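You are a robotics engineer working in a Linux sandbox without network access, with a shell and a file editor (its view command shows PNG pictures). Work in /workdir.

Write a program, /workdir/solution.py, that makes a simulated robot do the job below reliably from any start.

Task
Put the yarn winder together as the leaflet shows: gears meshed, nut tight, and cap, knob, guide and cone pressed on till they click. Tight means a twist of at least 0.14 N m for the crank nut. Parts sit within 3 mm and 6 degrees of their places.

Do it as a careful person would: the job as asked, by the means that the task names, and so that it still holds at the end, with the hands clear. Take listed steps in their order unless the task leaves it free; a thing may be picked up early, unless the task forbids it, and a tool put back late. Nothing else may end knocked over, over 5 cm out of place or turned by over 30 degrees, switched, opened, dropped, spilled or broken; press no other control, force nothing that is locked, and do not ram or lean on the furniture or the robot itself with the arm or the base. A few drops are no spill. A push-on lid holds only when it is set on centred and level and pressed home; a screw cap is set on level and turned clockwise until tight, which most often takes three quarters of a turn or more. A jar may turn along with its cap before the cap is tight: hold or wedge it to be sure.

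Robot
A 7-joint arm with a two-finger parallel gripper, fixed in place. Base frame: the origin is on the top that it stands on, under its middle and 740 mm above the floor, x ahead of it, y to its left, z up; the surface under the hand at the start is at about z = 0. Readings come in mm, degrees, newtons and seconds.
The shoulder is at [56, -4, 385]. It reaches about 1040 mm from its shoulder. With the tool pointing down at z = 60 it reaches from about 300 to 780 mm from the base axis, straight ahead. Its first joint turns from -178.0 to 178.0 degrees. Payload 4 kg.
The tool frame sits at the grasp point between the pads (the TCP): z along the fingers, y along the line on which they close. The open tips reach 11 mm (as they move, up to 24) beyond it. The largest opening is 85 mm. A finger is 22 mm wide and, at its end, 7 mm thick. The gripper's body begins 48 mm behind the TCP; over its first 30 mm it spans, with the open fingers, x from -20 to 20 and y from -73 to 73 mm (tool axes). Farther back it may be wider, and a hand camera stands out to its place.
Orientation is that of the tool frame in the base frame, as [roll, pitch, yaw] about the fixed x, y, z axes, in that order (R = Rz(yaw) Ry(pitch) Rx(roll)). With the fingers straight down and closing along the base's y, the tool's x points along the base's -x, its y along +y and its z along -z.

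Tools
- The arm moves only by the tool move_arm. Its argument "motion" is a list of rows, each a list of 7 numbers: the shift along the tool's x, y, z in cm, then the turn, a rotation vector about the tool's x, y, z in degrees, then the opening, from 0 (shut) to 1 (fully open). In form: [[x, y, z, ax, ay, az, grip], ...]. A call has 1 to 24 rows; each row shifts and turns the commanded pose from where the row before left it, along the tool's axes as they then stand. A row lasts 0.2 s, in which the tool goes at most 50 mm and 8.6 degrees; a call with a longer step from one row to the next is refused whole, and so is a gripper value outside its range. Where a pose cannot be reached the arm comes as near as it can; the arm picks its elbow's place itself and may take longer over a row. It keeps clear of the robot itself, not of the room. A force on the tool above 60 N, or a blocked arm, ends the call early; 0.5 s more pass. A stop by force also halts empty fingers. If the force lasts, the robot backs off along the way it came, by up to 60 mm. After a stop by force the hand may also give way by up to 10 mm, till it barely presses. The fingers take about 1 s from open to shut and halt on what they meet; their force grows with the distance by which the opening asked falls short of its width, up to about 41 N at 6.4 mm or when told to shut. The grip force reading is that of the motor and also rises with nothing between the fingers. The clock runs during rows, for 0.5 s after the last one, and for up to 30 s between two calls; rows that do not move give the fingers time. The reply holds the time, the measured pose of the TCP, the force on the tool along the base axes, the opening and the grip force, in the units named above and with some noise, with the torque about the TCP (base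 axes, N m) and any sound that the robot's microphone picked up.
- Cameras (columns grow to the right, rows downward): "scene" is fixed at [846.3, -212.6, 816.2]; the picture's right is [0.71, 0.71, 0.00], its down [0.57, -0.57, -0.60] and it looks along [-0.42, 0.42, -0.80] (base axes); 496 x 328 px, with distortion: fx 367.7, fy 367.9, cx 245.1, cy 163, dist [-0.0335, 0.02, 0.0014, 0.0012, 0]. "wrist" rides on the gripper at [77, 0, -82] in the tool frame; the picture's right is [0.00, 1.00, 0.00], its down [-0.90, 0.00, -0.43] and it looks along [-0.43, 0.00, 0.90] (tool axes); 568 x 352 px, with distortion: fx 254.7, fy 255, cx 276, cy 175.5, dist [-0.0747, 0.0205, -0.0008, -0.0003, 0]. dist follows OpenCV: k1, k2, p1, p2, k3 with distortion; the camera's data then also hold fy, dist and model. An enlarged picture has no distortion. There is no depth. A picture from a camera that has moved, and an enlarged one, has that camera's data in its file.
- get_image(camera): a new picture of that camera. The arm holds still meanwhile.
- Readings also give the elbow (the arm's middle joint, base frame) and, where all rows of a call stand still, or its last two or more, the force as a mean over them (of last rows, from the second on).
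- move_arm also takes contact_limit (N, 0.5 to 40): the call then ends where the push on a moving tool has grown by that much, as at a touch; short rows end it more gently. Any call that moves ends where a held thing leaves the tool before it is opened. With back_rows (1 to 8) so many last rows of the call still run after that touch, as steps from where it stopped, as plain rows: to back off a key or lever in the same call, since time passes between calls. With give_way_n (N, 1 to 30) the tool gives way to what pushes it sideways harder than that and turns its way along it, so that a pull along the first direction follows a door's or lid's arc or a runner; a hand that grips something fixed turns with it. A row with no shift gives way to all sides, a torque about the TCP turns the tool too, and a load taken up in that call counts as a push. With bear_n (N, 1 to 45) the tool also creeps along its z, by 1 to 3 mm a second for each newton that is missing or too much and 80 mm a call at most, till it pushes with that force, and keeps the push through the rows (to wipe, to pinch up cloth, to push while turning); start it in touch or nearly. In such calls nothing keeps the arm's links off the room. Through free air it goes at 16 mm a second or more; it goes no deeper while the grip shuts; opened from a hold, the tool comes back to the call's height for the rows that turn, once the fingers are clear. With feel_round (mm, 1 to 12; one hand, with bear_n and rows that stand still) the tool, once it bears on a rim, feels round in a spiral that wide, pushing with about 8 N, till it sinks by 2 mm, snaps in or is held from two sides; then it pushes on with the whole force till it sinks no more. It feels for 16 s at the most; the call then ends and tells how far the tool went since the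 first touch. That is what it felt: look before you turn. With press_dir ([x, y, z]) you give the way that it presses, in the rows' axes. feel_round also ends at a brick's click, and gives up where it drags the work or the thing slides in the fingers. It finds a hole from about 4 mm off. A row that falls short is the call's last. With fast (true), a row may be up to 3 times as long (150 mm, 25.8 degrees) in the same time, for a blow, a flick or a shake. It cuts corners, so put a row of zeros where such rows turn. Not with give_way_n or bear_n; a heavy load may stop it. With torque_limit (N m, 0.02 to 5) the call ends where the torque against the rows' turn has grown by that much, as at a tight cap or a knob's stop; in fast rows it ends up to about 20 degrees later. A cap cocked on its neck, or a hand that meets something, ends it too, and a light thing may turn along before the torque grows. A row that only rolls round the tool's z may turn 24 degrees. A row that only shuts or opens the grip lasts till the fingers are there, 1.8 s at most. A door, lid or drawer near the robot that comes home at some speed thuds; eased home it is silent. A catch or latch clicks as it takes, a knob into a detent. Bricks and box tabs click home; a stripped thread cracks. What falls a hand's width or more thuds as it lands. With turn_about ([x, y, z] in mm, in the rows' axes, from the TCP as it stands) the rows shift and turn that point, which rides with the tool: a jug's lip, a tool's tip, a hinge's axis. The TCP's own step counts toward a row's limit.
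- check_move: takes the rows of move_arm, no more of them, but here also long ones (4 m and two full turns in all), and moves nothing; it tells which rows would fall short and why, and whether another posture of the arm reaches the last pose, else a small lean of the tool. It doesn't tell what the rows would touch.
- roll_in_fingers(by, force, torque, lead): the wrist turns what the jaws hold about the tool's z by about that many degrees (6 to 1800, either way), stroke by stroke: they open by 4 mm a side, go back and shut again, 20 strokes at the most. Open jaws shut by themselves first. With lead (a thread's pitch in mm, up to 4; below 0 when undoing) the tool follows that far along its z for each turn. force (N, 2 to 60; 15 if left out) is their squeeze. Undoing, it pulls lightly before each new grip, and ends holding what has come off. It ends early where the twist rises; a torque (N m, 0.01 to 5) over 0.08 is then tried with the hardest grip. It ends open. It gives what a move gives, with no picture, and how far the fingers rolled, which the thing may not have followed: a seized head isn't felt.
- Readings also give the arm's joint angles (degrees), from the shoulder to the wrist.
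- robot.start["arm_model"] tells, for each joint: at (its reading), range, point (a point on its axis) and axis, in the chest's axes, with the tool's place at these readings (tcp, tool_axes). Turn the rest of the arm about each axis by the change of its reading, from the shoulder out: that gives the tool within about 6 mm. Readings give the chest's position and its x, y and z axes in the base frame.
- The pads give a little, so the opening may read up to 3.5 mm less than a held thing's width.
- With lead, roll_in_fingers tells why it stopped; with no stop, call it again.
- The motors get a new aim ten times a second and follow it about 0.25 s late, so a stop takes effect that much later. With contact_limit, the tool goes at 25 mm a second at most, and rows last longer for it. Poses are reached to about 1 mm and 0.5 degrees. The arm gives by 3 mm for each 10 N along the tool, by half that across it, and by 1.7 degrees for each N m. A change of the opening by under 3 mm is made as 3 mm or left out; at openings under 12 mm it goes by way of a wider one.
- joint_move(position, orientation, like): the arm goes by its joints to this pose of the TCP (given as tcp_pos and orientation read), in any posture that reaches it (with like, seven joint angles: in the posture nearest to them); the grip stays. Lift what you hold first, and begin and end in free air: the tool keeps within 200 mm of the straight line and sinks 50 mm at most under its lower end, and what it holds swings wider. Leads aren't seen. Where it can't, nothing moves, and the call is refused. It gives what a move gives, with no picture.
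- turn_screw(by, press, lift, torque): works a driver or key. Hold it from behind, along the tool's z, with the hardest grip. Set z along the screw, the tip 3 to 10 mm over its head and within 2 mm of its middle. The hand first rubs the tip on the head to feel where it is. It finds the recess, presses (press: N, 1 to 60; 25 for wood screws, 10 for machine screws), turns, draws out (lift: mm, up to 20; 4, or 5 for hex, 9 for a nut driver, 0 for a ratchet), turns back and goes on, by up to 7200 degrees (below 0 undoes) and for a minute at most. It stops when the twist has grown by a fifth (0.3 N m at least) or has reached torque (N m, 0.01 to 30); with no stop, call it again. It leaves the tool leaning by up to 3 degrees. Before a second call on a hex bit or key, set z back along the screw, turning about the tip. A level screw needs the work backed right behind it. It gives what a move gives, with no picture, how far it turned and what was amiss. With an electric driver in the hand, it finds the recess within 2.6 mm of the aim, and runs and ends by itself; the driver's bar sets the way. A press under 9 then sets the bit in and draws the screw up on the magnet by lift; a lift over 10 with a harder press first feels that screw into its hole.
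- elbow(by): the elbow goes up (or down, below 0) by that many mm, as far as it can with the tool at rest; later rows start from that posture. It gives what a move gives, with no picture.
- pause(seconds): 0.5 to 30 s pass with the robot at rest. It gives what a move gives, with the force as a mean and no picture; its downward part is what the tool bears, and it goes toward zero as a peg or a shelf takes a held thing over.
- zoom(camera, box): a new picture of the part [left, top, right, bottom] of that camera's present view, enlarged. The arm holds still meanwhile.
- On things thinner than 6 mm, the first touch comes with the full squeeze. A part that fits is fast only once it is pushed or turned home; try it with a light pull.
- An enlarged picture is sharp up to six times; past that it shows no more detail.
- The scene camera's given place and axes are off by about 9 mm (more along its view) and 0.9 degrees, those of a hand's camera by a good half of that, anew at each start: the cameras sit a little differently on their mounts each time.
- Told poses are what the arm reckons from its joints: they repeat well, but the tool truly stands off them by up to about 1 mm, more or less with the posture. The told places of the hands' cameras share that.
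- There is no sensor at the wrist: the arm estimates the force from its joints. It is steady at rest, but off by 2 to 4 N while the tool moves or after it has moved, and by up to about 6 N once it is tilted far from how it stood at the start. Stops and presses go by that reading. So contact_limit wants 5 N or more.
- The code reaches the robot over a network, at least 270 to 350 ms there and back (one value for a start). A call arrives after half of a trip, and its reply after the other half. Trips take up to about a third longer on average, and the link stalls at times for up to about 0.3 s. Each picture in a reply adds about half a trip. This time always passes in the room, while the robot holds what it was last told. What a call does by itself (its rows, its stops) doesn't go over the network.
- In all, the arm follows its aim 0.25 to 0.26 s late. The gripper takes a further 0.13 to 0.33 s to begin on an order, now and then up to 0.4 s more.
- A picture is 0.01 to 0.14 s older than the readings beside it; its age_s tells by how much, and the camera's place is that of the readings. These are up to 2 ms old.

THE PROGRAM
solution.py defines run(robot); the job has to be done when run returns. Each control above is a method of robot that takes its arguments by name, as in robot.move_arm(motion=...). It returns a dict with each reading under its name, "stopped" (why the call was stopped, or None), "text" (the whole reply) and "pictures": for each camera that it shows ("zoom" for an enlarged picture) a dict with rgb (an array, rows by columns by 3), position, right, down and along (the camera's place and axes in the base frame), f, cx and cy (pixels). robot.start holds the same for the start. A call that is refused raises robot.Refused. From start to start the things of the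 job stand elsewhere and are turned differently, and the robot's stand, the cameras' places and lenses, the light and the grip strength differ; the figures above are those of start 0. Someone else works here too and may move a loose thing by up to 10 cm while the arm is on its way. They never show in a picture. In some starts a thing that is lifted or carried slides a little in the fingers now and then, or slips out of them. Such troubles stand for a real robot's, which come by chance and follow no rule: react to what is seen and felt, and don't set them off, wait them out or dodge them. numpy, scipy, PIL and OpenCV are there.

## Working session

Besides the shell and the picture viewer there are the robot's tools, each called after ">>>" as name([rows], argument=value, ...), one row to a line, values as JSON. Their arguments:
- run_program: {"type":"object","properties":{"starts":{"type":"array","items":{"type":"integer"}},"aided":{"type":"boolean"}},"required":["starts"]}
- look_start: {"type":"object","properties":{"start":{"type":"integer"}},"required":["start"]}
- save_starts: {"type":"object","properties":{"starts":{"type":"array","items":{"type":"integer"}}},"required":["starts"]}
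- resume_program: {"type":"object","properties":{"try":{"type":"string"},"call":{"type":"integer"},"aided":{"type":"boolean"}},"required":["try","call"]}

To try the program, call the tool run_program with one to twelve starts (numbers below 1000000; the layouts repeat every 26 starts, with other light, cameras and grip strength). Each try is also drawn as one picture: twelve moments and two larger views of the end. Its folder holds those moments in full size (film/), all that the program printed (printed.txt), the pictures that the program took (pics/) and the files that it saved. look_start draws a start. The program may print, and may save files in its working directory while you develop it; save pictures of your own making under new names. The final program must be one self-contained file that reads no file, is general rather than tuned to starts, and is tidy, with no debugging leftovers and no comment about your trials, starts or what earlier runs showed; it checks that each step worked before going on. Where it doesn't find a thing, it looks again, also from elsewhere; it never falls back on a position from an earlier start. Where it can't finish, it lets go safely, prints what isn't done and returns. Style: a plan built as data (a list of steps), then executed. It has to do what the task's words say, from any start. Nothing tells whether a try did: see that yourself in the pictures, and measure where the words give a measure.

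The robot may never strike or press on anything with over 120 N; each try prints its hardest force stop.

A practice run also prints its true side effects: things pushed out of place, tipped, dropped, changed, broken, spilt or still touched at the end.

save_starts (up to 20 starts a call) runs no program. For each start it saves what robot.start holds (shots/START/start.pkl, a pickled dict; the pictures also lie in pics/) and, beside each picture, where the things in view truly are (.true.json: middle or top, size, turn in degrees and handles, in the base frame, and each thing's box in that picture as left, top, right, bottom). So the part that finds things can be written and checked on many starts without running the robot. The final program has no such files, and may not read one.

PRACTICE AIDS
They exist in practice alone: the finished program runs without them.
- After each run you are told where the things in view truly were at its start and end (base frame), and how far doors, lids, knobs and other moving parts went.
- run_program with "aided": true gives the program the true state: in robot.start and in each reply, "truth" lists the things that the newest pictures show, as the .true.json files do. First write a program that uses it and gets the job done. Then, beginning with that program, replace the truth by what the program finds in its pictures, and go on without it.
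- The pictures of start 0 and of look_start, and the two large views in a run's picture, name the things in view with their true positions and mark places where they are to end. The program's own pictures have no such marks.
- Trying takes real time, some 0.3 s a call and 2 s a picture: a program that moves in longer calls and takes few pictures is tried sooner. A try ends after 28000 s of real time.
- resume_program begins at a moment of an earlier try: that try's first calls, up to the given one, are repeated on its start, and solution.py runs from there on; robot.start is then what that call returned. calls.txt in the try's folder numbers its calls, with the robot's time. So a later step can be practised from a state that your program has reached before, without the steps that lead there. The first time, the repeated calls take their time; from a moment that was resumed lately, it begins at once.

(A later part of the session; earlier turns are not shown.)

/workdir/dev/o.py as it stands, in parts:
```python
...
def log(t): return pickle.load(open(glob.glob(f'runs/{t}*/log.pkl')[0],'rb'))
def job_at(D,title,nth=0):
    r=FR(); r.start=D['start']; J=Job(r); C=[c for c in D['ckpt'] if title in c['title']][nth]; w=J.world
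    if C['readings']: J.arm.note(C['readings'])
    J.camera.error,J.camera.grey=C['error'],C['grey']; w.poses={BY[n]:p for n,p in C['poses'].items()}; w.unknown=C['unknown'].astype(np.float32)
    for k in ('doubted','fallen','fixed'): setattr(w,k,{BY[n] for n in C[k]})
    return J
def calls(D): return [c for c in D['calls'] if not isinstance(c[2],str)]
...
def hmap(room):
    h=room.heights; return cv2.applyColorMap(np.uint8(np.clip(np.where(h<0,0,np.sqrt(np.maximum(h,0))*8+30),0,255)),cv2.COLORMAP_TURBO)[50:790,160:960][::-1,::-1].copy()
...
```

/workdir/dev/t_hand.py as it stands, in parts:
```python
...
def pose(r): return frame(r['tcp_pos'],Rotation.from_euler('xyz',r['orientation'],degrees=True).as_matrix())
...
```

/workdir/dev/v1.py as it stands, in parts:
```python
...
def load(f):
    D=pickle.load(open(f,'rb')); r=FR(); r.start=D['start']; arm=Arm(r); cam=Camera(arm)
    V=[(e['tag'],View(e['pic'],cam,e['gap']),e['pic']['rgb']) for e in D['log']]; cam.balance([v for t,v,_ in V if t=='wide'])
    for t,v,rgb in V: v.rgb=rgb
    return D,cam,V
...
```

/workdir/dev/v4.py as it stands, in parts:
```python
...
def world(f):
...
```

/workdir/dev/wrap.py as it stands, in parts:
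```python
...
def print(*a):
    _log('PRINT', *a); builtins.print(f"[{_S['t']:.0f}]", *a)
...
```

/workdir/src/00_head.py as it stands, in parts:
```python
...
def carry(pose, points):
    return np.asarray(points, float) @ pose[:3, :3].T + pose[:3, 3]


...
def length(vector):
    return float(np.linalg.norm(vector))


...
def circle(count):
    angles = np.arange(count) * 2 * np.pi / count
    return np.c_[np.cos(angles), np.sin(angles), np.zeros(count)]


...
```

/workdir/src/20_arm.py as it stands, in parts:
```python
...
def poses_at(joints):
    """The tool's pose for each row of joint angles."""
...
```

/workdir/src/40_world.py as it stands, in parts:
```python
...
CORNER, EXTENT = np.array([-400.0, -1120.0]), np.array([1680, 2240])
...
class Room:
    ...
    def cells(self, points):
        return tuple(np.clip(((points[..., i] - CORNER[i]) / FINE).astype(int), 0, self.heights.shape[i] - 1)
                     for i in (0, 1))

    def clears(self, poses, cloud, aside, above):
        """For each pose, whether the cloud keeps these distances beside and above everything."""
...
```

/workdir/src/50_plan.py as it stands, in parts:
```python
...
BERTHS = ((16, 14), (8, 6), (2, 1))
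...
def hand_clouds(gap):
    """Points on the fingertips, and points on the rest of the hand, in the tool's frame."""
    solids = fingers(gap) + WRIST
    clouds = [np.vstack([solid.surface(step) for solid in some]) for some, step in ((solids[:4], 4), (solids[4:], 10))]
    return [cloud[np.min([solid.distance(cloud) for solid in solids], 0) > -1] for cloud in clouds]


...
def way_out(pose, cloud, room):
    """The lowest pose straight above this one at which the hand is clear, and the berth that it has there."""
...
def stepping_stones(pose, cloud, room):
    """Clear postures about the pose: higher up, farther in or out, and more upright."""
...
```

>>> run_program(starts=[3,7,8,14,21,25,6,9,11,12,15,16], aided=true)

```text
start 3: the program ran to its end; ended at 724 s after 284 calls; force stops 0; side effects: none; picture: runs/023_start3/film.png
truly, at the start (base frame, mm): small gear middle [300.0, 251.0, 27.0], turned -61.0 degrees; idler gear middle [440.0, 403.0, 12.0], turned -48.0 degrees; crank gear middle [191.0, 330.0, 13.0], turned 50.0 degrees; crank nut middle [516.0, 411.0, 8.0], turned -163.0 degrees; axle cap middle [606.0, 400.0, 8.0], turned -10.0 degrees; crank knob middle [832.0, 263.0, 9.0], turned 136.0 degrees; yarn guide middle [808.0, 353.0, 69.0], turned -6.0 degrees; winding cone middle [618.0, 223.0, 30.0], turned -43.0 degrees; leaflet middle [470.0, 574.0, 133.0], turned 0.0 degrees
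truly, at the end (base frame, mm): small gear middle [430.0, 295.0, 45.0], turned -43.0 degrees; idler gear middle [475.0, 295.0, 30.0], turned -49.0 degrees; crank gear middle [543.0, 295.0, 31.0], turned -37.0 degrees; crank nut middle [543.0, 295.0, 50.0], turned -173.0 degrees; crank knob middle [566.0, 278.0, 48.0], turned 16.0 degrees; yarn guide middle [355.0, 295.0, 82.0], turned 4.0 degrees; winding cone middle [434.0, 297.0, 114.0], turned -153.0 degrees; leaflet middle [470.0, 574.0, 133.0], turned 0.0 degrees; peg block middle [759.0, 358.0, 17.0], turned -6.0 degrees
END 724

start 7: the program ran to its end; ended at 828 s after 328 calls; force stops 0; side effects: none; picture: runs/023_start7/film.png
truly, at the start (base frame, mm): small gear middle [550.0, -21.0, 27.0], turned -9.0 degrees; idler gear middle [806.0, 168.0, 12.0], turned -15.0 degrees; crank gear middle [560.0, 200.0, 13.0], turned 122.0 degrees; crank nut middle [391.0, 143.0, 8.0], turned -28.0 degrees; axle cap middle [354.0, 73.0, 8.0], turned 117.0 degrees; crank knob middle [484.0, -105.0, 9.0], turned 96.0 degrees; yarn guide middle [223.0, -236.0, 69.0], turned -174.0 degrees; winding cone middle [342.0, -194.0, 43.0], turned 100.0 degrees
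truly, at the end (base frame, mm): small gear middle [470.0, 53.0, 45.0], turned 7.0 degrees; idler gear middle [438.0, 21.0, 30.0], turned -35.0 degrees; crank gear middle [390.0, -27.0, 31.0], turned -177.0 degrees; crank nut middle [390.0, -27.0, 50.0], turned -70.0 degrees; axle cap middle [438.0, 21.0, 51.0], turned 104.0 degrees; crank knob middle [362.0, -29.0, 48.0], turned -122.0 degrees; yarn guide middle [524.0, 105.0, 82.0], turned -180.0 degrees; winding cone middle [475.0, 54.0, 114.0], turned -166.0 degrees; leaflet middle [628.0, -156.0, 133.0], turned -136.0 degrees; peg block middle [273.0, -230.0, 17.0], turned -174.0 degrees
[158] mesh the idler gear: the idler gear is not where it was seen
END 828

start 8: the program ran to its end; ended at 686 s after 277 calls; force stops 0; side effects: none; picture: runs/023_start8/film.png
truly, at the start (base frame, mm): small gear middle [50.0, 366.0, 27.0], turned 60.0 degrees; idler gear middle [323.0, 391.0, 12.0], turned -165.0 degrees; crank gear middle [341.0, 180.0, 13.0], turned -115.0 degrees; crank nut middle [630.0, 189.0, 8.0], turned -4.0 degrees; axle cap middle [461.0, 199.0, 8.0], turned 122.0 degrees; crank knob middle [797.0, 136.0, 9.0], turned 87.0 degrees; yarn guide middle [711.0, 326.0, 69.0], turned -18.0 degrees; winding cone middle [509.0, 307.0, 40.0], turned -55.0 degrees
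truly, at the end (base frame, mm): small gear middle [330.0, 295.0, 45.0], turned 39.0 degrees; idler gear middle [375.0, 295.0, 30.0], turned 176.0 degrees; crank gear middle [443.0, 295.0, 31.0], turned -35.0 degrees; crank nut middle [443.0, 295.0, 50.0], turned 30.0 degrees; axle cap middle [376.0, 295.0, 51.0], turned 123.0 degrees; crank knob middle [466.0, 279.0, 48.0], turned -20.0 degrees; yarn guide middle [255.0, 295.0, 82.0], turned -3.0 degrees; winding cone middle [542.0, 60.0, 33.0], turned -151.0 degrees; leaflet middle [347.0, 557.0, 133.0], turned 3.0 degrees; flower painting middle [-135.0, 405.0, 60.0], turned 0.0 degrees; slotted block middle [-135.0, 405.0, 10.0], turned 0.0 degrees
[676] press on the cone: there is no clear way for the hand
[676] press on the cone: there is no clear way for the hand
[676] press on the cone: there is no clear way for the hand
[676] press on the cone: there is no clear way for the hand
[676] press on the cone: there is no clear way for the hand
[676] press on the cone: there is no clear way for the hand
[676] Not done: press on the cone
END 686

start 14: the program ran to its end; ended at 923 s after 367 calls; force stops 0; side effects: none; picture: runs/023_start14/film.png
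truly, at the start (base frame, mm): small gear middle [182.0, 364.0, 27.0], turned 27.0 degrees; idler gear middle [457.0, 174.0, 12.0], turned -73.0 degrees; crank gear middle [185.0, 223.0, 13.0], turned -151.0 degrees; crank nut middle [716.0, 142.0, 8.0], turned 123.0 degrees; axle cap middle [284.0, 171.0, 8.0], turned 102.0 degrees; crank knob middle [546.0, 197.0, 9.0], turned 25.0 degrees; yarn guide middle [788.0, 319.0, 69.0], turned 6.0 degrees; winding cone middle [548.0, 318.0, 28.0], turned -179.0 degrees; peg block middle [739.0, 313.0, 17.0], turned 6.0 degrees; leaflet middle [345.0, 552.0, 133.0], turned 1.0 degrees
truly, at the end (base frame, mm): idler gear middle [425.0, 295.0, 30.0], turned -44.0 degrees; crank gear middle [493.0, 295.0, 31.0], turned -42.0 degrees; crank nut middle [493.0, 295.0, 50.0], turned 112.0 degrees; axle cap middle [426.0, 295.0, 51.0], turned 103.0 degrees; crank knob middle [514.0, 276.0, 48.0], turned -56.0 degrees; yarn guide middle [305.0, 294.0, 82.0], turned 120.0 degrees; winding cone middle [376.0, 293.0, 114.0], turned 26.0 degrees; leaflet middle [345.0, 552.0, 133.0], turned 1.0 degrees
[154] put on the small gear: the small gear is not where it was seen
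[681] press in the guide: the yarn guide does not click
END 923

start 21: the program ran to its end; ended at 811 s after 317 calls; force stops 0; side effects: none; picture: runs/023_start21/film.png
truly, at the start (base frame, mm): small gear middle [584.0, 177.0, 27.0], turned 17.0 degrees; idler gear middle [607.0, 321.0, 12.0], turned 60.0 degrees; crank gear middle [415.0, 248.0, 13.0], turned 20.0 degrees; crank nut middle [468.0, -103.0, 8.0], turned 118.0 degrees; axle cap middle [500.0, -66.0, 8.0], turned -51.0 degrees; crank knob middle [320.0, 110.0, 9.0], turned -92.0 degrees; yarn guide middle [210.0, -232.0, 69.0], turned -101.0 degrees; winding cone middle [497.0, 119.0, 37.0], turned 40.0 degrees; leaflet middle [629.0, -139.0, 133.0], turned -135.0 degrees; peg block middle [219.0, -184.0, 17.0], turned -101.0 degrees
truly, at the end (base frame, mm): small gear middle [470.0, 53.0, 45.0], turned 22.0 degrees; idler gear middle [438.0, 21.0, 30.0], turned 2.0 degrees; crank gear middle [390.0, -27.0, 31.0], turned -179.0 degrees; crank nut middle [390.0, -27.0, 50.0], turned 119.0 degrees; axle cap middle [438.0, 21.0, 51.0], turned -51.0 degrees; crank knob middle [362.0, -28.0, 48.0], turned 150.0 degrees; yarn guide middle [523.0, 106.0, 82.0], turned 47.0 degrees; winding cone middle [466.0, 52.0, 114.0], turned 19.0 degrees; leaflet middle [629.0, -139.0, 133.0], turned -135.0 degrees; peg block middle [219.0, -184.0, 17.0], turned -101.0 degrees
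[612] press on the knob: the crank knob slipped out of the fingers
END 810

start 25: the program ran to its end; ended at 792 s after 321 calls; force stops 0; side effects: none; picture: runs/023_start25/film.png
truly, at the start (base frame, mm): small gear middle [407.0, 403.0, 27.0], turned 77.0 degrees; idler gear middle [130.0, 341.0, 12.0], turned 146.0 degrees; crank gear middle [288.0, 177.0, 13.0], turned -78.0 degrees; crank nut middle [471.0, 152.0, 8.0], turned -177.0 degrees; axle cap middle [419.0, 204.0, 8.0], turned -174.0 degrees; crank knob middle [739.0, 499.0, 9.0], turned 158.0 degrees; yarn guide middle [766.0, 273.0, 69.0], turned -21.0 degrees; winding cone middle [693.0, 246.0, 44.0], turned 144.0 degrees; leaflet middle [401.0, 556.0, 133.0], turned -2.0 degrees; peg block middle [720.0, 291.0, 17.0], turned -21.0 degrees
truly, at the end (base frame, mm): idler gear middle [425.0, 295.0, 30.0], turned 66.0 degrees; crank gear middle [493.0, 295.0, 31.0], turned -38.0 degrees; crank nut middle [493.0, 295.0, 50.0], turned -174.0 degrees; axle cap middle [426.0, 295.0, 51.0], turned -174.0 degrees; crank knob middle [516.0, 278.0, 48.0], turned -27.0 degrees; yarn guide middle [305.0, 295.0, 82.0], turned 57.0 degrees; winding cone middle [382.0, 299.0, 114.0], turned -118.0 degrees; leaflet middle [401.0, 556.0, 133.0], turned -2.0 degrees; peg block middle [720.0, 291.0, 17.0], turned -21.0 degrees
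END 792

start 6: the program ran to its end; ended at 760 s after 308 calls; force stops 0; side effects: none; picture: runs/023_start6/film.png
truly, at the start (base frame, mm): small gear middle [428.0, 166.0, 27.0], turned -86.0 degrees; crank gear middle [394.0, 64.0, 13.0], turned 96.0 degrees; crank nut middle [650.0, 155.0, 8.0], turned -24.0 degrees; axle cap middle [716.0, 162.0, 8.0], turned -21.0 degrees; crank knob middle [507.0, 84.0, 9.0], turned -130.0 degrees; yarn guide middle [765.0, 263.0, 69.0], turned -17.0 degrees; winding cone middle [875.0, 145.0, 33.0], turned 175.0 degrees
truly, at the end (base frame, mm): small gear middle [430.0, 245.0, 45.0], turned -77.0 degrees; idler gear middle [475.0, 245.0, 30.0], turned 72.0 degrees; crank gear middle [543.0, 245.0, 31.0], turned -43.0 degrees; crank nut middle [543.0, 245.0, 50.0], turned -5.0 degrees; crank knob middle [564.0, 226.0, 48.0], turned -58.0 degrees; yarn guide middle [355.0, 245.0, 82.0], turned 0.0 degrees; winding cone middle [430.0, 249.0, 114.0], turned -93.0 degrees; leaflet middle [525.0, 476.0, 133.0], turned 6.0 degrees; peg block middle [717.0, 278.0, 17.0], turned -18.0 degrees
[682] press on the cone: the winding cone does not click
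END 760

start 9: the program ran to its end; ended at 761 s after 313 calls; force stops 0; side effects: none; picture: runs/023_start9/film.png
truly, at the start (base frame, mm): small gear middle [486.0, 392.0, 27.0], turned 96.0 degrees; idler gear middle [266.0, 420.0, 12.0], turned -121.0 degrees; crank gear middle [387.0, 46.0, 13.0], turned -154.0 degrees; crank nut middle [568.0, 431.0, 8.0], turned 87.0 degrees; axle cap middle [725.0, 269.0, 8.0], turned -106.0 degrees; crank knob middle [689.0, 390.0, 9.0], turned -38.0 degrees; yarn guide middle [887.0, 357.0, 69.0], turned -3.0 degrees; winding cone middle [662.0, 202.0, 38.0], turned -55.0 degrees
truly, at the end (base frame, mm): small gear middle [530.0, 295.0, 45.0], turned 96.0 degrees; idler gear middle [575.0, 294.0, 30.0], turned 173.0 degrees; crank gear middle [643.0, 295.0, 31.0], turned -33.0 degrees; crank nut middle [643.0, 295.0, 50.0], turned 76.0 degrees; crank knob middle [667.0, 280.0, 48.0], turned -96.0 degrees; yarn guide middle [455.0, 295.0, 82.0], turned 4.0 degrees; winding cone middle [530.0, 299.0, 114.0], turned -91.0 degrees; leaflet middle [570.0, 573.0, 133.0], turned 0.0 degrees; peg block middle [837.0, 360.0, 17.0], turned -3.0 degrees
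END 761

start 11: the program ran to its end; ended at 688 s after 277 calls; force stops 0; side effects: none; picture: runs/023_start11/film.png
truly, at the start (base frame, mm): idler gear middle [127.0, 474.0, 12.0], turned 4.0 degrees; crank gear middle [304.0, 404.0, 13.0], turned -108.0 degrees; crank nut middle [581.0, 201.0, 8.0], turned -165.0 degrees; axle cap middle [695.0, 91.0, 8.0], turned -72.0 degrees; crank knob middle [476.0, 423.0, 9.0], turned -94.0 degrees; yarn guide middle [759.0, 293.0, 69.0], turned -17.0 degrees; winding cone middle [386.0, 101.0, 39.0], turned 159.0 degrees
truly, at the end (base frame, mm): small gear middle [380.0, 295.0, 45.0], turned -24.0 degrees; idler gear middle [425.0, 295.0, 30.0], turned -74.0 degrees; crank gear middle [493.0, 295.0, 31.0], turned -42.0 degrees; crank nut middle [493.0, 295.0, 50.0], turned -142.0 degrees; axle cap middle [425.0, 295.0, 51.0], turned -75.0 degrees; crank knob middle [514.0, 276.0, 48.0], turned -137.0 degrees; yarn guide middle [305.0, 295.0, 82.0], turned -2.0 degrees; winding cone middle [376.0, 296.0, 114.0], turned -13.0 degrees; leaflet middle [420.0, 574.0, 133.0], turned 0.0 degrees
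[508] press on the knob: the crank knob is not where it was seen
END 688

start 12: the program ran to its end; ended at 754 s after 303 calls; force stops 0; side effects: none; picture: runs/023_start12/film.png
truly, at the start (base frame, mm): small gear middle [200.0, 221.0, 27.0], turned 152.0 degrees; idler gear middle [295.0, 400.0, 12.0], turned -98.0 degrees; crank gear middle [505.0, 123.0, 13.0], turned 86.0 degrees; crank nut middle [581.0, 341.0, 8.0], turned -68.0 degrees; axle cap middle [757.0, 117.0, 8.0], turned 133.0 degrees; crank knob middle [823.0, 165.0, 9.0], turned -131.0 degrees; yarn guide middle [851.0, 306.0, 69.0], turned -2.0 degrees; winding cone middle [689.0, 107.0, 39.0], turned -178.0 degrees; leaflet middle [568.0, 491.0, 133.0], turned -3.0 degrees
truly, at the end (base frame, mm): small gear middle [530.0, 245.0, 45.0], turned 120.0 degrees; idler gear middle [575.0, 245.0, 30.0], turned -103.0 degrees; crank gear middle [643.0, 245.0, 31.0], turned -34.0 degrees; crank nut middle [643.0, 245.0, 50.0], turned -64.0 degrees; axle cap middle [575.0, 245.0, 51.0], turned 134.0 degrees; crank knob middle [666.0, 229.0, 48.0], turned 157.0 degrees; yarn guide middle [455.0, 245.0, 82.0], turned -2.0 degrees; winding cone middle [528.0, 248.0, 114.0], turned -59.0 degrees; leaflet middle [568.0, 491.0, 133.0], turned -3.0 degrees; peg block middle [801.0, 308.0, 17.0], turned -2.0 degrees
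[54] calibrate the camera: the views of the base disagree
END 754

start 15: the program ran to its end; ended at 729 s after 287 calls; force stops 0; side effects: none; picture: runs/023_start15/film.png
truly, at the start (base frame, mm): small gear middle [202.0, 451.0, 27.0], turned 102.0 degrees; idler gear middle [261.0, 337.0, 12.0], turned -66.0 degrees; crank gear middle [361.0, 121.0, 13.0], turned -29.0 degrees; crank nut middle [564.0, 180.0, 8.0], turned -130.0 degrees; axle cap middle [659.0, 391.0, 8.0], turned 147.0 degrees; crank knob middle [667.0, 229.0, 9.0], turned -60.0 degrees; yarn guide middle [859.0, 374.0, 69.0], turned 24.0 degrees; winding cone middle [688.0, 347.0, 33.0], turned 164.0 degrees; leaflet middle [571.0, 543.0, 133.0], turned -1.0 degrees
truly, at the end (base frame, mm): small gear middle [480.0, 295.0, 45.0], turned 35.0 degrees; idler gear middle [526.0, 294.0, 30.0], turned -65.0 degrees; crank gear middle [593.0, 295.0, 31.0], turned -37.0 degrees; crank nut middle [593.0, 295.0, 50.0], turned -111.0 degrees; crank knob middle [616.0, 278.0, 48.0], turned -68.0 degrees; yarn guide middle [405.0, 295.0, 82.0], turned -2.0 degrees; winding cone middle [481.0, 299.0, 114.0], turned -98.0 degrees; leaflet middle [571.0, 543.0, 133.0], turned -1.0 degrees; peg block middle [813.0, 353.0, 17.0], turned 24.0 degrees
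END 729

start 16: the program ran to its end; ended at 812 s after 310 calls; force stops 0; side effects: none; picture: runs/023_start16/film.png
truly, at the start (base frame, mm): small gear middle [196.0, 367.0, 27.0], turned -177.0 degrees; idler gear middle [280.0, 415.0, 12.0], turned -166.0 degrees; crank gear middle [227.0, 176.0, 13.0], turned -24.0 degrees; crank nut middle [380.0, 188.0, 8.0], turned 136.0 degrees; axle cap middle [554.0, 205.0, 8.0], turned 95.0 degrees; crank knob middle [509.0, 180.0, 9.0], turned 42.0 degrees; yarn guide middle [754.0, 352.0, 69.0], turned 0.0 degrees; winding cone middle [791.0, 95.0, 36.0], turned 90.0 degrees
truly, at the end (base frame, mm): small gear middle [430.0, 295.0, 45.0], turned -179.0 degrees; idler gear middle [476.0, 294.0, 30.0], turned -175.0 degrees; crank gear middle [543.0, 295.0, 31.0], turned -40.0 degrees; crank nut middle [543.0, 295.0, 50.0], turned 141.0 degrees; axle cap middle [476.0, 295.0, 51.0], turned 96.0 degrees; crank knob middle [565.0, 277.0, 48.0], turned -74.0 degrees; yarn guide middle [355.0, 295.0, 82.0], turned -3.0 degrees; winding cone middle [434.0, 296.0, 114.0], turned -165.0 degrees; leaflet middle [470.0, 574.0, 133.0], turned 0.0 degrees; peg block middle [705.0, 351.0, 17.0], turned 0.0 degrees
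END 812
```

```bash
cd /workdir; grep -A40 "===== press on the cone" runs/023_start8/log.txt | cut -c1-220 | head -36; grep -l "hardest" runs/023_*/log.txt; python3 - <<'E'
import pickle,glob
for f in sorted(glob.glob('/workdir/runs/023_*/log.pkl')):
    D=pickle.load(open(f,'rb')); L=[(i,l) for i,c in enumerate(D['calls']) if not isinstance(c[2],str) for l in c[2]['text'].split('\n') if 'hardest' in l or 'thud' in l]
    print(f[14:26],L,sum(isinstance(c[2],str) for c in D['calls']), 'minelbow',min(c[2]['elbow'][2] for c in D['calls'] if not isinstance(c[2],str) and 'elbow' in c[2]),'j3',max(abs(c[2]['joint angles'][2]) for c in D['calls'] if not isinstance(c[2],str) and 'elbow' in c[2]))
E
```

```text
[ 675.8 #275] ===== press on the cone cpu 51
[ 675.8 #275] inspect winding cone
[ 675.8 #275] look for winding cone [535.9  59.7  32.9] 230.0
[ 675.8 #275] PRINT press on the cone: there is no clear way for the hand
[ 675.8 #275] inspect winding cone
[ 675.8 #275] look for winding cone [535.9  59.7  32.9] 230.0
[ 675.8 #275] PRINT press on the cone: there is no clear way for the hand
[ 675.8 #275] inspect winding cone
[ 675.8 #275] look for winding cone [535.9  59.7  32.9] 230.0
[ 675.8 #275] PRINT press on the cone: there is no clear way for the hand
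[ 675.8 #275] inspect winding cone
[ 675.8 #275] look for winding cone [535.9  59.7  32.9] 230.0
[ 675.8 #275] PRINT press on the cone: there is no clear way for the hand
[ 675.8 #275] inspect winding cone
[ 675.8 #275] look for winding cone [535.9  59.7  32.9] 230.0
[ 675.8 #275] PRINT press on the cone: there is no clear way for the hand
[ 675.8 #275] inspect winding cone
[ 675.8 #275] look for winding cone [535.9  59.7  32.9] 230.0
[ 675.8 #275] PRINT press on the cone: there is no clear way for the hand
[ 675.8 #275] PRINT Not done: press on the cone
[ 685.9 #276]     move_ 7  [197.9 294.8 260. ] tilt 54 F [-1.3  3.9 -0.8] g 25.6  
[ 685.9 #276] END cpu 58
023_start11/ [] 0 minelbow 489.1 j3 59.4
023_start12/ [] 0 minelbow 448.2 j3 46.6
023_start14/ [] 0 minelbow 396.1 j3 43.7
023_start15/ [] 0 minelbow 349.0 j3 37.2
023_start16/ [] 0 minelbow 360.1 j3 74.1
023_start21/ [] 0 minelbow 448.2 j3 42.3
023_start25/ [] 1 minelbow 407.0 j3 43.6
023_start3/l [] 0 minelbow 459.0 j3 40.1
023_start6/l [] 0 minelbow 304.9 j3 102.6
023_start7/l [] 0 minelbow 377.0 j3 43.8
023_start8/l [] 1 minelbow 450.9 j3 69.7
023_start9/l [] 0 minelbow 443.1 j3 62.0
```

```bash
cd /workdir && grep -A75 "===== press in the guide" runs/023_start14/log.txt | cut -c1-200; echo; grep -A45 "===== press on the cone" runs/023_start6/log.txt | cut -c1-200 | grep -A26 -m1 INHAND
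```

```text
[ 615.6 #235] ===== press in the guide cpu 50
[ 615.6 #235] inspect yarn guide
[ 615.6 #235] look for yarn guide [789.2 318.7  69.6] 230.0
[ 617.1 #236]     move_ 2  [550.8 210.9 111.1] tilt 64 F [ 1.  -1.   4.4] g 26.5  
[ 619.7 #237]     joint 0  [623.6 226.1  91.6] tilt 26 F [-0.6 -0.7  3.8] g 26.5 [ 11  72  -2  45 -18  80 117] 
[ 622.1 #238]     joint 0  [760.6 302.7 205.9] tilt 15 F [-1.3 -2.3 -0.3] g 26.5 [26 65 -1 35  8 66 92] 
[ 623.9 #239]     move_ 2  [760.6 303.1 206.4] tilt 15 F [ 0.2 -2.   0.7] g 0.0  
[ 623.9 #240] recognise yarn guide [789.2 318.7  69.6] s=0.48 sup=38 at [787.2 318.8  69.4] tilt 0.6 err [-0.8 -0.2  0.4] ttilt 0
[ 623.9 #241] TAKE yarn guide cost 68 width 16 tilts 55 54 to [304.4 294.6  16.7] hold [-14.2   8.2  56.2]
[ 628.8 #242]     joint 0  [680.6 321.4 136.5] tilt 27 F [ 0.8 -1.3  1.9] g 0.0 [38 62  0 61 33 51 92] 
[ 631.4 #243]     joint 0  [734.4 349.7  91.2] tilt 55 F [-0.6 -4.4  0.7] g 0.0 [46 79  1 49 66 59 63] 
[ 633.3 #244]     move_ 2  [734.3 349.8  91.6] tilt 55 F [ 0.2 -4.1  1.6] g 24.8  
[ 633.3 #245] measure yarn guide s=0.27 sup=7 at [786.8 318.   69.3] tilt 0.8 err [-1.2 -1.   0.3] ttilt 0 moved [-0.38, -0.82, -0.03] [-0.5  0.3 -0. ]
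[ 635.1 #246]     move_ 2  [744.7 342.4  83.2] tilt 55 F [ 0.7 -1.5  1.6] g 24.8  
[ 637.5 #247]     move_ 8 {'contact_limit': 9} [772.3 325.7  59.9] tilt 55 F [ 0.9 -0.3 -0.4] g 24.8  
[ 639.2 #248]     move_ 1  [772.1 326.1  60.3] tilt 55 F [ 0.8 -0.2  0. ] g 15.5  
[ 640.6 #249]     move_ 3  [771.9 325.8  83.2] tilt 55 F [-0.1 -1.1 -0.8] g 15.5  
[ 642.0 #250]     move_ 2  [771.6 325.8 108.2] tilt 55 F [ 1.4 -1.4  0.1] g 15.5  
[ 644.0 #251]     joint 0  [717.6 300.8 154.4] tilt 55 F [ 1.7 -1.8 -0.4] g 15.5 [45 67  1 67 70 56 58] 
[ 647.3 #252]     joint 0  [288.9 302.9 113.7] tilt 55 F [ 1.8 -0.1 -0.2] g 15.5 [ 88  59   0 108  54  61  13] 
[ 648.6 #253]     move_ 2  [289.7 303.1 108.5] tilt 54 F [-0.2 -2.6  0.5] g 15.5  
[ 648.6 #254] INHAND yarn guide moved [0.8 0.3 2. ] [-0.2 -4.2  0.2] true-pred [0.1 0.3 0.5] tilt 1 pred 0 grip 37.1
[ 650.5 #255]     move_ 2  [288.  302.9 103.2] tilt 50 F [0.9 0.4 1.4] g 15.5  
[ 652.7 #256]     move_ 12 {'contact_limit': 8} [288.2 303.1  94.2] tilt 50 F [ 0.9 -1.5  1.2] g 15.5  ['stopped in row 7: the force on the tool changed by as much as was asked; the commanded pose now
[ 670.2 #257]     move_ 3 {'bear_n': 10, 'feel_round': 4} [291.4 300.9  90.1] tilt 50 F [4.3 0.8 6.9] g 16.0  ['the tool went since the first touch: [3.5, -2.5, -4.0]']
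[ 670.2 #257] threaded 13.7 off [ 3.9 -2.3]
[ 671.9 #258]     move_ 4  [292.  300.5  89.9] tilt 50 F [ 2.9  1.2 12.9] g 16.0  
[ 673.5 #259]     move_ 4  [294.1 299.5  89.1] tilt 51 F [ 3.8 -0.5 14.4] g 15.5  
[ 675.4 #260]     move_ 5  [296.6 297.9  88. ] tilt 51 F [ 5.5 -1.1 17. ] g 15.5  
[ 677.2 #261]     move_ 5  [300.1 296.3  85.7] tilt 51 F [ 6.6 -2.3 21.2] g 15.5  
[ 679.3 #262]     move_ 6  [303.7 294.   82. ] tilt 51 F [ 9.7 -1.5 22.5] g 15.5  
[ 681.1 #263]     move_ 5  [297.8 293.8 107.3] tilt 50 F [ 0.9 -1.7 -0.2] g 15.5  
[ 681.1 #263] PRINT press in the guide: the yarn guide does not click
[ 682.8 #264]     move_ 2  [296.3 290.6 114.9] tilt 50 F [ 0.  -2.2  0.6] g 15.5  
[ 685.6 #265]     joint 0  [259.  243.5 159.3] tilt 25 F [-0.1 -0.4  0.8] g 15.5 [ 75  33   1 129  46  34  34] 
[ 688.4 #266]     joint 0  [154.5 396.8 103.7] tilt 13 F [ 0.2 -2.5  0.3] g 15.5 [ 76  39   0 128  44   0  19] 
[ 691.7 #267]     joint 0  [  9.8 500.3 131. ] tilt 40 F [1.2 0.4 1.1] g 15.5 [ 76  46  -4 126  53 -33  -7] 
[ 693.5 #268]     joint 0  [  3.5 560.1  50.9] tilt 40 F [-1.3 -1.1  3.4] g 15.5 [ 79  60  -3 113  50 -33  -6] 
[ 694.7 #269]     move_ 2  [  3.9 560.1  50.9] tilt 40 F [ 0.9 -0.8  3.3] g 15.5  
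[ 694.7 #270] INHAND yarn guide moved [0. 0. 0.] [0. 0. 0.] true-pred [-6.4 -0.1  4.2] tilt 108 pred 90 grip 36.9
[ 696.7 #271]     move_ 2  [  4.  560.2  44.6] tilt 40 F [-1.3 -1.2  4.8] g 15.5  
[ 699.5 #272]     move_ 10 {'contact_limit': 6} [  4.6 560.1  28.7] tilt 40 F [ 0.4 -0.7  2.5] g 15.5  ['stopped in row 10: the force on the tool changed by as much as was asked; the commanded pose no
[ 699.5 #272] let go at [-29.4 609.3  10.3] in base [-454.5  314.5   10.3]
[ 701.0 #273]     move_ 3  [  4.6 560.2  28.6] tilt 40 F [ 0.5 -1.   3.7] g 15.5  
[ 702.4 #274]     move_ 1  [  4.3 560.5  27.8] tilt 40 F [-1.   0.2  1.8] g 24.4  
[ 704.5 #275]     move_ 6  [ 25.  532.2  70.2] tilt 40 F [ 0.3 -0.9  1.7] g 24.4  
[ 704.5 #275] inspect yarn guide
[ 704.5 #275] look for yarn guide [  8.4 556.   10. ] 230.0
[ 706.1 #276]     move_ 3  [ 25.  531.9 120.3] tilt 40 F [0.  0.  1.1] g 24.4  
[ 708.1 #277]     joint 0  [ 29.5 471.3 200.5] tilt 40 F [ 0.1 -0.1  3.1] g 24.4 [ 72  33  -4 130  71 -30 -24] 
[ 711.5 #278]     joint 0  [118.1 485.4 184.2] tilt 24 F [-1.7 -0.9  1.8] g 24.4 [ 83  31  -1 121  32   4 -70] 
[ 715.1 #279]     joint 0  [ 35.2 397.5 194.9] tilt 0 F [ 0.  -0.5  1.2] g 24.4 [  95   29    2  113   -1   38 -122] 
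[ 717.4 #280]     joint 0  [ 25.9 546.9 149.3] tilt 15 F [-0.7  0.2 -0.4] g 24.4 [ 86  45   0  93 -23  38 -98] 
[ 719.2 #281]     move_ 2  [ 25.9 547.1 149.3] tilt 15 F [-0.8  0.3 -0.3] g 0.0  
[ 719.2 #282] recognise yarn guide [  8.4 556.   10. ] s=0.46 sup=41 at [ 17.4 555.4  11. ] tilt 90.1 err [7.4 2.4 2. ] ttilt 90
[ 719.2 #283] TAKE yarn guide cost 89 width 16 tilts 19 72 to [304.4 294.6  16.7] hold [13.7 13.7 41. ]
[ 727.9 #284]     joint 0  [ 18.  565.   81.8] tilt 19 F [-0.6  0.5  1.9] g 0.0 [  86   53    0   95  -36   26 -110] 
[ 729.6 #285]     move_ 2  [ 18.1 564.9  82. ] tilt 19 F [-0.4  0.3  1.9] g 24.8  
[ 729.6 #286] measure yarn guide s=0.46 sup=39 at [ 16.5 553.8  11. ] tilt 89.8 err [6.5 0.8 2. ] ttilt 90 moved [-0.9, -1.58, -0.03] [-0.3 -0.2 -0.6]
[ 731.5 #287]     move_ 2  [ 13.7 566.9  68.6] tilt 18 F [ 0.4 -1.   0.6] g 24.8  
[ 733.9 #288]     move_ 8 {'contact_limit': 9} [  4.1 575.6  29.5] tilt 18 F [0.4 0.1 0.7] g 24.8  
[ 735.5 #289]     move_ 1  [  4.  575.5  30.2] tilt 18 F [ 0.7 -0.2  1.2] g 16.0  
[ 737.0 #290]     move_ 3  [  3.8 575.2  54.5] tilt 18 F [ 1.4 -0.2 -0.3] g 16.0  
[ 738.3 #291]     move_ 2  [  3.8 574.9  59.3] tilt 18 F [-0.4  0.9  2.4] g 16.0  
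[ 743.4 #292]     joint 0  [ 11.3 515.9 189.7] tilt 0 F [-1.3 -0.4  0.4] g 16.0 [  96   41    2   89   -2   50 -150] 
[ 745.2 #293]     joint 0  [ 19.8 425.6 189.8] tilt 0 F [-1.3 -1.4  0.9] g 16.0 [  97   32    2  108   -2   40 -150] 
[ 749.6 #294]     joint 0  [321.  429.  175.2] tilt 25 F [-0.3 -2.1  2.2] g 16.0 [ 62  33   2 120  41   4 -87] 
[ 753.6 #295]     joint 0  [343.9 319.2 177.6] tilt 36 F [-0.5 -2.4  0.6] g 16.0 [ 24  34  -2 131  85 -31 -25] 
[ 757.8 #296]     joint 0  [304.1 275.   97.7] tilt 72 F [ 0.1 -2.9  2.8] g 16.0 [ -3  80   2 132  84 -75  34] 
[ 759.0 #297]     move_ 2  [303.9 275.2  92.9] tilt 72 F [ 2.  -2.8  3.8] g 16.0  
[ 759.0 #298] INHAND yarn guide moved [0. 0. 0.] [0. 0. 0.] true-pred [-2.8 -0.1  3.4] tilt 1 pred 0 grip 37.1
[ 760.9 #299]     move_ 2  [303.9 275.   83.5] tilt 72 F [ 0.5 -3.5  4.6] g 16.0  
[ 762.7 #300]     move_ 12 {'contact_limit': 8} [304.  275.5  80.9] tilt 72 F [ 1.2 -2.8  4.5] g 16.0  ['stopped in row 5: the force on the tool changed by as much as was asked; the commanded pose now
[ 777.3 #301]     move_ 3 {'bear_n': 10, 'feel_round': 4} [303.8 271.2  63.3] tilt 73 F [ 2.4 -2.1  4.8] g 15.5  ['the tool went since the first touch: [-0.1, -4.3, -17.3]', 'stopped in row 3: it sank
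[ 777.3 #301] threaded 6.3 off [ 0.6 -3.4]
[ 778.9 #302]     move_ 4  [304.1 271.8  60.9] tilt 73 F [ 1.6 -1.9  5.5] g 15.5  

[ 660.8 #259] INHAND winding cone moved [0. 0. 0.] [0. 0. 0.] true-pred [ 0.9 -1.3  5.6] tilt 2 pred 0 grip 30.8
[ 662.7 #260]     move_ 2  [437.1 242.9 134.8] tilt 71 F [ 1.5 -2.2 -0.9] g 36.9  
[ 664.7 #261]     move_ 9 {'contact_limit': 8} [437.2 243.9 128.1] tilt 71 F [ 1.1 -1.4 -0.1] g 36.9  ['stopped in row 6: the force on the tool changed by as much as was asked; the commanded pose now 
[ 671.5 #262]     move_ 3 {'bear_n': 10, 'feel_round': 4} [438.8 243.9 118.4] tilt 72 F [-0.7 -1.1 -0.4] g 36.9  ['the tool went since the first touch: [1.3, 0.8, -9.6]', 'stopped in row 3: it sank an
[ 671.5 #262] threaded 5.0 off [-0.9  1.2]
[ 673.1 #263]     move_ 4  [439.1 244.2 118.3] tilt 72 F [-0.3 -3.2  4.5] g 36.9  
[ 674.7 #264]     move_ 4  [438.9 244.4 118.2] tilt 72 F [ 0.5 -4.6  8.5] g 36.9  
[ 676.3 #265]     move_ 4  [439.  244.6 117.8] tilt 73 F [ 0.5 -5.  12. ] g 36.9  
[ 678.1 #266]     move_ 5  [438.7 244.8 117.4] tilt 73 F [ 1.7 -5.7 17.8] g 36.9  
[ 679.9 #267]     move_ 5  [439.  244.8 117.1] tilt 73 F [ 0.9 -5.3 23.7] g 36.9  
[ 681.7 #268]     move_ 4  [436.6 245.6 135.7] tilt 72 F [ 0.9 -2.8 -1.3] g 36.9  
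[ 681.7 #268] PRINT press on the cone: the winding cone does not click
[ 683.7 #269]     move_ 4  [436.  246.4 201.5] tilt 72 F [ 0.2 -2.5 -2.3] g 36.9  
[ 686.4 #270]     joint 0  [483.1 152.4 124.7] tilt 36 F [ 0.9 -0.4 -0.6] g 36.9 [  2  57  -2  82 -26  69 116] 
[ 688.8 #271]     joint 0  [625.   59.9 149.3] tilt 0 F [ 0.9 -0.5 -0.8] g 36.9 [ 5 50 -1 78  1 52 89] 
[ 692.0 #272]     joint 0  [476.2  43.6  69.5] tilt 17 F [ 2.   1.  -1.2] g 36.9 [ 19  49   1 110  36  29  45] 
[ 693.2 #273]     move_ 2  [476.2  43.5  69.3] tilt 17 F [ 2.1  1.1 -1.2] g 36.9  
[ 693.2 #274] INHAND winding cone moved [ 1.9 -0.2  4.5] [ 0.1 -6.3 -0.3] true-pred [ 2.3 -0.3  6.1] tilt 97 pred 88 grip 31.1
[ 695.1 #275]     move_ 2  [476.2  42.3  68.4] tilt 11 F [ 1.4 -0.6  0.2] g 36.9  
[ 697.5 #276]     move_ 10 {'contact_limit': 6} [476.4  41.4  53.2] tilt 11 F [ 1.  -0.8  0.6] g 36.9  ['stopped in row 8: the force on the tool changed by as much as was asked; the commanded pose now
[ 697.5 #276] let go at [486.6 -11.4  41.6] in base [  10.9 -255.8   41.6]
[ 698.9 #277]     move_ 3  [476.3  41.4  53.2] tilt 11 F [ 1.3 -1.   0.3] g 36.9  
```

```bash
cd /workdir && for f in runs/023_*/log.txt; do awk -v f=$f '/INHAND/{h=$0} /threaded/{sub(/^.*INHAND /,"",h); t=$0; sub(/^.*threaded/,"",t); print h, "|", t, substr(f,10,8)}' $f; done | grep -v "gear\|nut" | sort | cut -c1-170; grep -h "calib " runs/023_start12/log.txt | cut -c1-150; for f in runs/023_*/log.txt; do grep "calib " $f | tail -1 | cut -c14-150; done
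```

```text
axle cap moved [-0.4  0.1  1.9] [-0.  -1.3 -0. ] true-pred [-0.2 -0.2 -0.8] tilt 0 pred 0 grip 35.5 |  -0.9 off [ 0.3 -0.1] start12/
axle cap moved [0. 0. 0.] [0. 0. 0.] true-pred [ 0.1 -0.2  0. ] tilt 1 pred 0 grip 44.2 |  0.6 off [0.5 0.3] start16/
axle cap moved [0. 0. 0.] [0. 0. 0.] true-pred [ 0.3 -0.5  0.5] tilt 1 pred 0 grip 27.7 |  0.7 off [ 0.3 -0.1] start3/l
axle cap moved [0. 0. 0.] [0. 0. 0.] true-pred [ 0.8 -0.5 -1.2] tilt 0 pred 0 grip 37.1 |  0.5 off [ 0.3 -0.1] start14/
axle cap moved [0. 0. 0.] [0. 0. 0.] true-pred [ 1.   0.1 -0.9] tilt 1 pred 0 grip 41.4 |  0.6 off [ 0.6 -0. ] start21/
axle cap moved [0. 0. 0.] [0. 0. 0.] true-pred [-0.  -0.4 -0.3] tilt 1 pred 0 grip 31.6 |  0.7 off [0.3 0.4] start6/l
axle cap moved [0. 0. 0.] [0. 0. 0.] true-pred [-0.3  0.1 -0.8] tilt 1 pred 0 grip 40.4 |  -0.4 off [ 0.3 -1.3] start8/l
axle cap moved [0. 0. 0.] [0. 0. 0.] true-pred [-0.3  0.2 -0.2] tilt 1 pred 0 grip 35.0 |  0.6 off [0.5 0.2] start25/
axle cap moved [0. 0. 0.] [0. 0. 0.] true-pred [-0.4  0.8 -0.1] tilt 0 pred 0 grip 38.7 |  0.8 off [0.3 0.2] start15/
axle cap moved [0. 0. 0.] [0. 0. 0.] true-pred [-0.4 -0.5 -0. ] tilt 1 pred 0 grip 37.4 |  0.7 off [ 0.1 -0.2] start7/l
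axle cap moved [0. 0. 0.] [0. 0. 0.] true-pred [-0.6 -0.3  0.3] tilt 1 pred 0 grip 36.2 |  0.5 off [0.2 0.4] start11/
axle cap moved [0. 0. 0.] [0. 0. 0.] true-pred [-1.2 -1.1 -1. ] tilt 1 pred 0 grip 30.0 |  0.6 off [ 1.  -0.1] start9/l
crank knob moved [ 1.5 -0.2  0.8] [-0.1 -0.8 -0.1] true-pred [-0.6 -0.4 -0.2] tilt 0 pred 0 grip 39.5 |  2.1 off [-0.5  0.6] start8/l
crank knob moved [ 1.5 -0.9  0.5] [-0.   0.3 -0.1] true-pred [ 0.1 -0.3  1.3] tilt 1 pred 0 grip 32.1 |  2.3 off [-0.   1.3] start6/l
crank knob moved [ 2.9 -0.1 -0.5] [ 0.  -0.8  0. ] true-pred [ 1.4 -0.5 -0.2] tilt 0 pred 0 grip 35.7 |  1.3 off [-0.5  0.6] start11/
crank knob moved [0. 0. 0.] [0. 0. 0.] true-pred [ 0.6 -0.4 -0.5] tilt 0 pred 0 grip 41.6 |  0.2 off [-0.5 -0.1] start21/
crank knob moved [0. 0. 0.] [0. 0. 0.] true-pred [-0.1  0.3 -0.5] tilt 0 pred 0 grip 27.9 |  0.5 off [-0.3  0.4] start3/l
crank knob moved [0. 0. 0.] [0. 0. 0.] true-pred [-0.2  0.3 -1. ] tilt 1 pred 0 grip 34.5 |  0.6 off [-0.2  0.4] start25/
crank knob moved [0. 0. 0.] [0. 0. 0.] true-pred [-0.2  0.9 -0.2] tilt 1 pred 0 grip 43.3 |  0.3 off [0.5 0. ] start16/
crank knob moved [0. 0. 0.] [0. 0. 0.] true-pred [-0.4  0.9 -0.6] tilt 0 pred 0 grip 35.6 |  0.6 off [0.2 0.6] start12/
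crank knob moved [0. 0. 0.] [0. 0. 0.] true-pred [-0.7 -0.2 -0.1] tilt 1 pred 0 grip 38.6 |  1.8 off [0.5 0.5] start15/
crank knob moved [0.1 0.6 1.8] [ 0.1 -0.9  0.2] true-pred [-0.   0.1 -0.3] tilt 0 pred 0 grip 37.6 |  -0.3 off [ 0.6 -0.2] start7/l
crank knob moved [0.5 0.  1.7] [-0.1 -1.1 -0.2] true-pred [0.8 0.5 0.3] tilt 0 pred 0 grip 29.9 |  -0.8 off [-0.4  0.4] start9/l
crank knob moved [1.6 0.1 0.7] [-0.  -1.2 -0.1] true-pred [-0.4 -0.1  0.1] tilt 1 pred 0 grip 36.7 |  2.6 off [0.4 1. ] start14/
winding cone moved [0. 0. 0.] [0. 0. 0.] true-pred [ 0.  -0.6  3.5] tilt 1 pred 0 grip 31.2 |  3.2 off [0.8 0. ] start6/l
winding cone moved [0. 0. 0.] [0. 0. 0.] true-pred [ 0.9 -1.3  5.6] tilt 2 pred 0 grip 30.8 |  5.0 off [-0.9  1.2] start6/l
winding cone moved [0. 0. 0.] [0. 0. 0.] true-pred [ 1.  -0.9  2.6] tilt 4 pred 0 grip 37.6 |  3.2 off [-0.4 -0. ] start15/
winding cone moved [0. 0. 0.] [0. 0. 0.] true-pred [-0.2  0.7  2.3] tilt 0 pred 0 grip 29.7 |  2.1 off [ 0.5 -0.2] start9/l
winding cone moved [0. 0. 0.] [0. 0. 0.] true-pred [-0.3 -0.2  3.3] tilt 1 pred 0 grip 35.7 |  3.7 off [ 0.7 -0.4] start11/
winding cone moved [0. 0. 0.] [0. 0. 0.] true-pred [-0.4 -0.9  1.9] tilt 1 pred 0 grip 37.5 |  1.4 off [-0.3  0.4] start7/l
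winding cone moved [0. 0. 0.] [0. 0. 0.] true-pred [-0.6  0.4 -0.9] tilt 1 pred 0 grip 35.7 |  1.7 off [0.1 0.1] start12/
winding cone moved [0. 0. 0.] [0. 0. 0.] true-pred [-0.8  0.5  1.4] tilt 4 pred 0 grip 27.8 |  2.9 off [-0.5 -2.1] start3/l
winding cone moved [0. 0. 0.] [0. 0. 0.] true-pred [-0.9 -0.4  0. ] tilt 1 pred 0 grip 43.7 |  1.9 off [0.5 0.3] start16/
winding cone moved [0. 0. 0.] [0. 0. 0.] true-pred [-1.2  0.5  2. ] tilt 1 pred 0 grip 35.3 |  2.4 off [-0.5  0.7] start25/
winding cone moved [1.7 0.5 1.7] [-0.1 -0.8 -0.1] true-pred [-1.   0.   1.7] tilt 1 pred 0 grip 37.4 |  3.5 off [ 0.8 -0.4] start14/
winding cone moved [2.1 0.2 1. ] [-0.2 -1.  -0.3] true-pred [-0.3  0.2  3.6] tilt 1 pred 0 grip 42.1 |  4.3 off [-0.8 -1.9] start21/
yarn guide moved [0. 0. 0.] [0. 0. 0.] true-pred [ 0.4 -0.7 -0.3] tilt 1 pred 0 grip 43.9 |  0.3 off [1.5 2. ] start16/
yarn guide moved [0. 0. 0.] [0. 0. 0.] true-pred [ 0.8 -1.9  0.2] tilt 2 pred 0 grip 31.9 |  -0.0 off [1.3 1.4] start6/l
yarn guide moved [0. 0. 0.] [0. 0. 0.] true-pred [ 1.2 -0.5 -1.2] tilt 1 pred 0 grip 38.0 |  -1.2 off [-0.1 -0.8] start7/l
yarn guide moved [0. 0. 0.] [0. 0. 0.] true-pred [-0.6 -0.2 -1.3] tilt 1 pred 0 grip 39.8 |  0.3 off [1.4 0.2] start8/l
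yarn guide moved [0. 0. 0.] [0. 0. 0.] true-pred [-0.6 -0.2 -2. ] tilt 1 pred 0 grip 35.4 |  0.5 off [ 2.3 -0.1] start12/
yarn guide moved [0. 0. 0.] [0. 0. 0.] true-pred [-0.6 -0.2 -2.5] tilt 1 pred 0 grip 35.4 |  0.3 off [ 2.4 -0.1] start11/
yarn guide moved [0. 0. 0.] [0. 0. 0.] true-pred [-0.8 -0.6 -0.9] tilt 1 pred 0 grip 38.6 |  1.1 off [0.1 0.9] start15/
yarn guide moved [0. 0. 0.] [0. 0. 0.] true-pred [-1.1 -0.6  3.5] tilt 0 pred 0 grip 34.5 |  2.8 off [ 0.1 -0.6] start25/
yarn guide moved [0. 0. 0.] [0. 0. 0.] true-pred [-1.4 -0.5  0.4] tilt 0 pred 0 grip 41.9 |  0.1 off [ 0.4 -0.3] start21/
yarn guide moved [0. 0. 0.] [0. 0. 0.] true-pred [-1.4 -0.5 -2.4] tilt 1 pred 0 grip 27.4 |  5.5 off [ 2.3 -0.3] start3/l
yarn guide moved [0. 0. 0.] [0. 0. 0.] true-pred [-1.5 -1.4 -1.3] tilt 1 pred 0 grip 30.1 |  0.6 off [1.9 0.7] start9/l
yarn guide moved [0. 0. 0.] [0. 0. 0.] true-pred [-2.8 -0.1  3.4] tilt 1 pred 0 grip 37.1 |  6.3 off [ 0.6 -3.4] start14/
yarn guide moved [0.8 0.3 2. ] [-0.2 -4.2  0.2] true-pred [0.1 0.3 0.5] tilt 1 pred 0 grip 37.1 |  13.7 off [ 3.9 -2.3] start14/
[  54.3 #30] calib [ 1.5 -0.5  5.1] [-0.46, 0.15, 0.25] base [575.9 244.6  -0.3] -0.2 1.75
[  54.3 #30] calib [ 0.9 -0.5  5.1] [-0.47, 0.31, -0.0] base [575.9 244.7  -0.3] 0.1 1.6
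[  54.3 #30] calib [ 0.8 -0.6  5.2] [-0.48, 0.33, -0.06] base [575.9 244.7  -0.3] 0.16 1.63
[  54.3 #30] calib [ 0.8 -0.6  5.3] [-0.49, 0.34, -0.07] base [575.9 244.7  -0.3] 0.18 1.63
[  87.4 #49] calib [ 1.5 -0.3  5.1] [-0.45, 0.14, 0.25] base [576.  244.7  -0.2] -0.21 1.75
[  87.4 #49] calib [ 1.1 -0.2  4.8] [-0.43, 0.27, 0.01] base [575.9 244.7  -0.2] 0.06 1.41
[  87.4 #49] calib [1.  0.1 4.5] [-0.36, 0.31, 0.0] base [575.7 244.7  -0.2] 0.05 1.06
[  87.4 #49] calib [1.  0.8 3.5] [-0.21, 0.29, 0.07] base [575.3 244.5  -0.2] -0.06 0.42
calib [-1.6 -7.2  0.8] [-0.37, -0.6, -0.09] base [425.7 295.3   0.7] -0.13 0.46
calib [1.  0.8 3.5] [-0.21, 0.29, 0.07] base [575.3 244.5  -0.2] -0.06 0.42
calib [-0.3 -3.3 -6.3] [-0.25, 0.1, 0.1] base [424.8 294.5   0.3] -0.04 0.51
calib [-3.9 -3.2  8. ] [-0.22, 0.02, 0.2] base [525.7 294.2  -0. ] 0.08 0.4
calib [-3.7  2.1 -2.9] [-0.13, -0.07, 0.13] base [474.5 294.9   0.1] 0.31 0.31
calib [0.1 1.4 2.5] [-0.69, 0.39, -0.01] base [438.   21.3   1.6] -134.79 0.63
calib [-2.7 -1.3  4.9] [0.04, -0.63, -0.32] base [425.3 294.8   0.6] 0.12 0.4
calib [-4.7  1.8  3.8] [-0.15, 0.27, 0.36] base [475.3 295.    0. ] -0.06 0.27
calib [ 1.3  1.2 -3.6] [-0.15, 0.66, 0.06] base [475.3 244.4   0.5] 0.09 0.48
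calib [ 2.7  1.1 12.8] [-0.15, 0.3, 0.24] base [438.3  20.7   0.1] -135.29 0.49
calib [ 0.9 -0.   2.1] [-0.38, -0.08, -0.28] base [375.5 295.7   0.1] 0.32 0.28
calib [ 1.4 -0.6 -5.4] [-0.26, 0.37, -0.57] base [575.8 294.1   0.3] 0.12 0.45
```

```bash
cd /workdir && cat > dev/d5.py <<'E'
exec(open('dev/o.py').read())
for f in sorted(glob.glob(f'runs/{sys.argv[1]}_*/log.pkl')):
    D=pickle.load(open(f,'rb')); prev=None
    for i,(c,k,r) in enumerate(calls(D)):
        if 'joint angles' not in r: continue
        if prev and c!='joint_move' and abs(r['joint angles'][2])>abs(prev['joint angles'][2])+10 and (c!='roll_in_fingers' or abs(r['joint angles'][2])>50): print(f[9:17],i+1,c[:4],np.round(prev['joint angles']),np.round(r['joint angles']),np.round(r['elbow']),round(length(np.array(r['tcp_pos'])-prev['tcp_pos'])))
        prev=r
E
python3 dev/d5.py 023; cat > dev/d6.py <<'E'
exec(open('dev/o.py').read())
D=log('023_start8'); J=job_at(D,'cone'); H=J.hand; J.arm.aim=J.arm.pose; print(J.arm.joints,J.arm.pose[:3,3])
room=J.world.room(); cloud=np.vstack(hand_clouds(45))
print(way_out(J.arm.pose,cloud,room)); print(len(stepping_stones(J.arm.pose,cloud,room)))
P=poses_at(J.arm.joints); print(P[0,:3,3],[room.clears(P,cloud,*b) for b in BERTHS])
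pts=carry(P[0],cloud); h=room.grown[16][room.cells(pts)]; bad=pts[:,2]<h+14; print(pts[bad][:5],h[bad][:5])
im=hmap(room); 
for p in pts[::5]: cv2.circle(im,(int(799-((p[1]-CORNER[1])/2-160)),int(739-((p[0]-CORNER[0])/2-50))),1,(255,255,255))
cv2.imwrite('out/a.png',im)
E
python3 dev/d6.py
```

```text
start21/ 165 move [  4.  43.  12. 128. -38.  12. -33.] [ 12.  35.  22. 128. -32.  23. -38.] [299.  43. 728.] 55
start7/l 174 move [  6.  43.  13. 129. -40.  11. -42.] [ 15.  35.  25. 129. -33.  22. -48.] [295.  58. 729.] 55
start8/l 276 move [108.  61.  -4. 128.  78.  55. 167.] [ 67.  58. -70. 129.  70. 110. 176.] [209. 320. 614.] 164
[107.5  61.4  -4.3 128.4  77.6  55.  167.2] [197.3 295.1  96.1]
(array([[  0.59,   0.  ,   0.81, 197.3 ],
       [  0.  ,  -1.  ,   0.  , 295.1 ],
       [  0.81,  -0.  ,  -0.59,  96.1 ],
       [  0.  ,   0.  ,   0.  ,   1.  ]]), (16, 14))
39
[198.22 295.2   96.2 ] [array([ True]), array([ True]), array([ True])]
[] []
```

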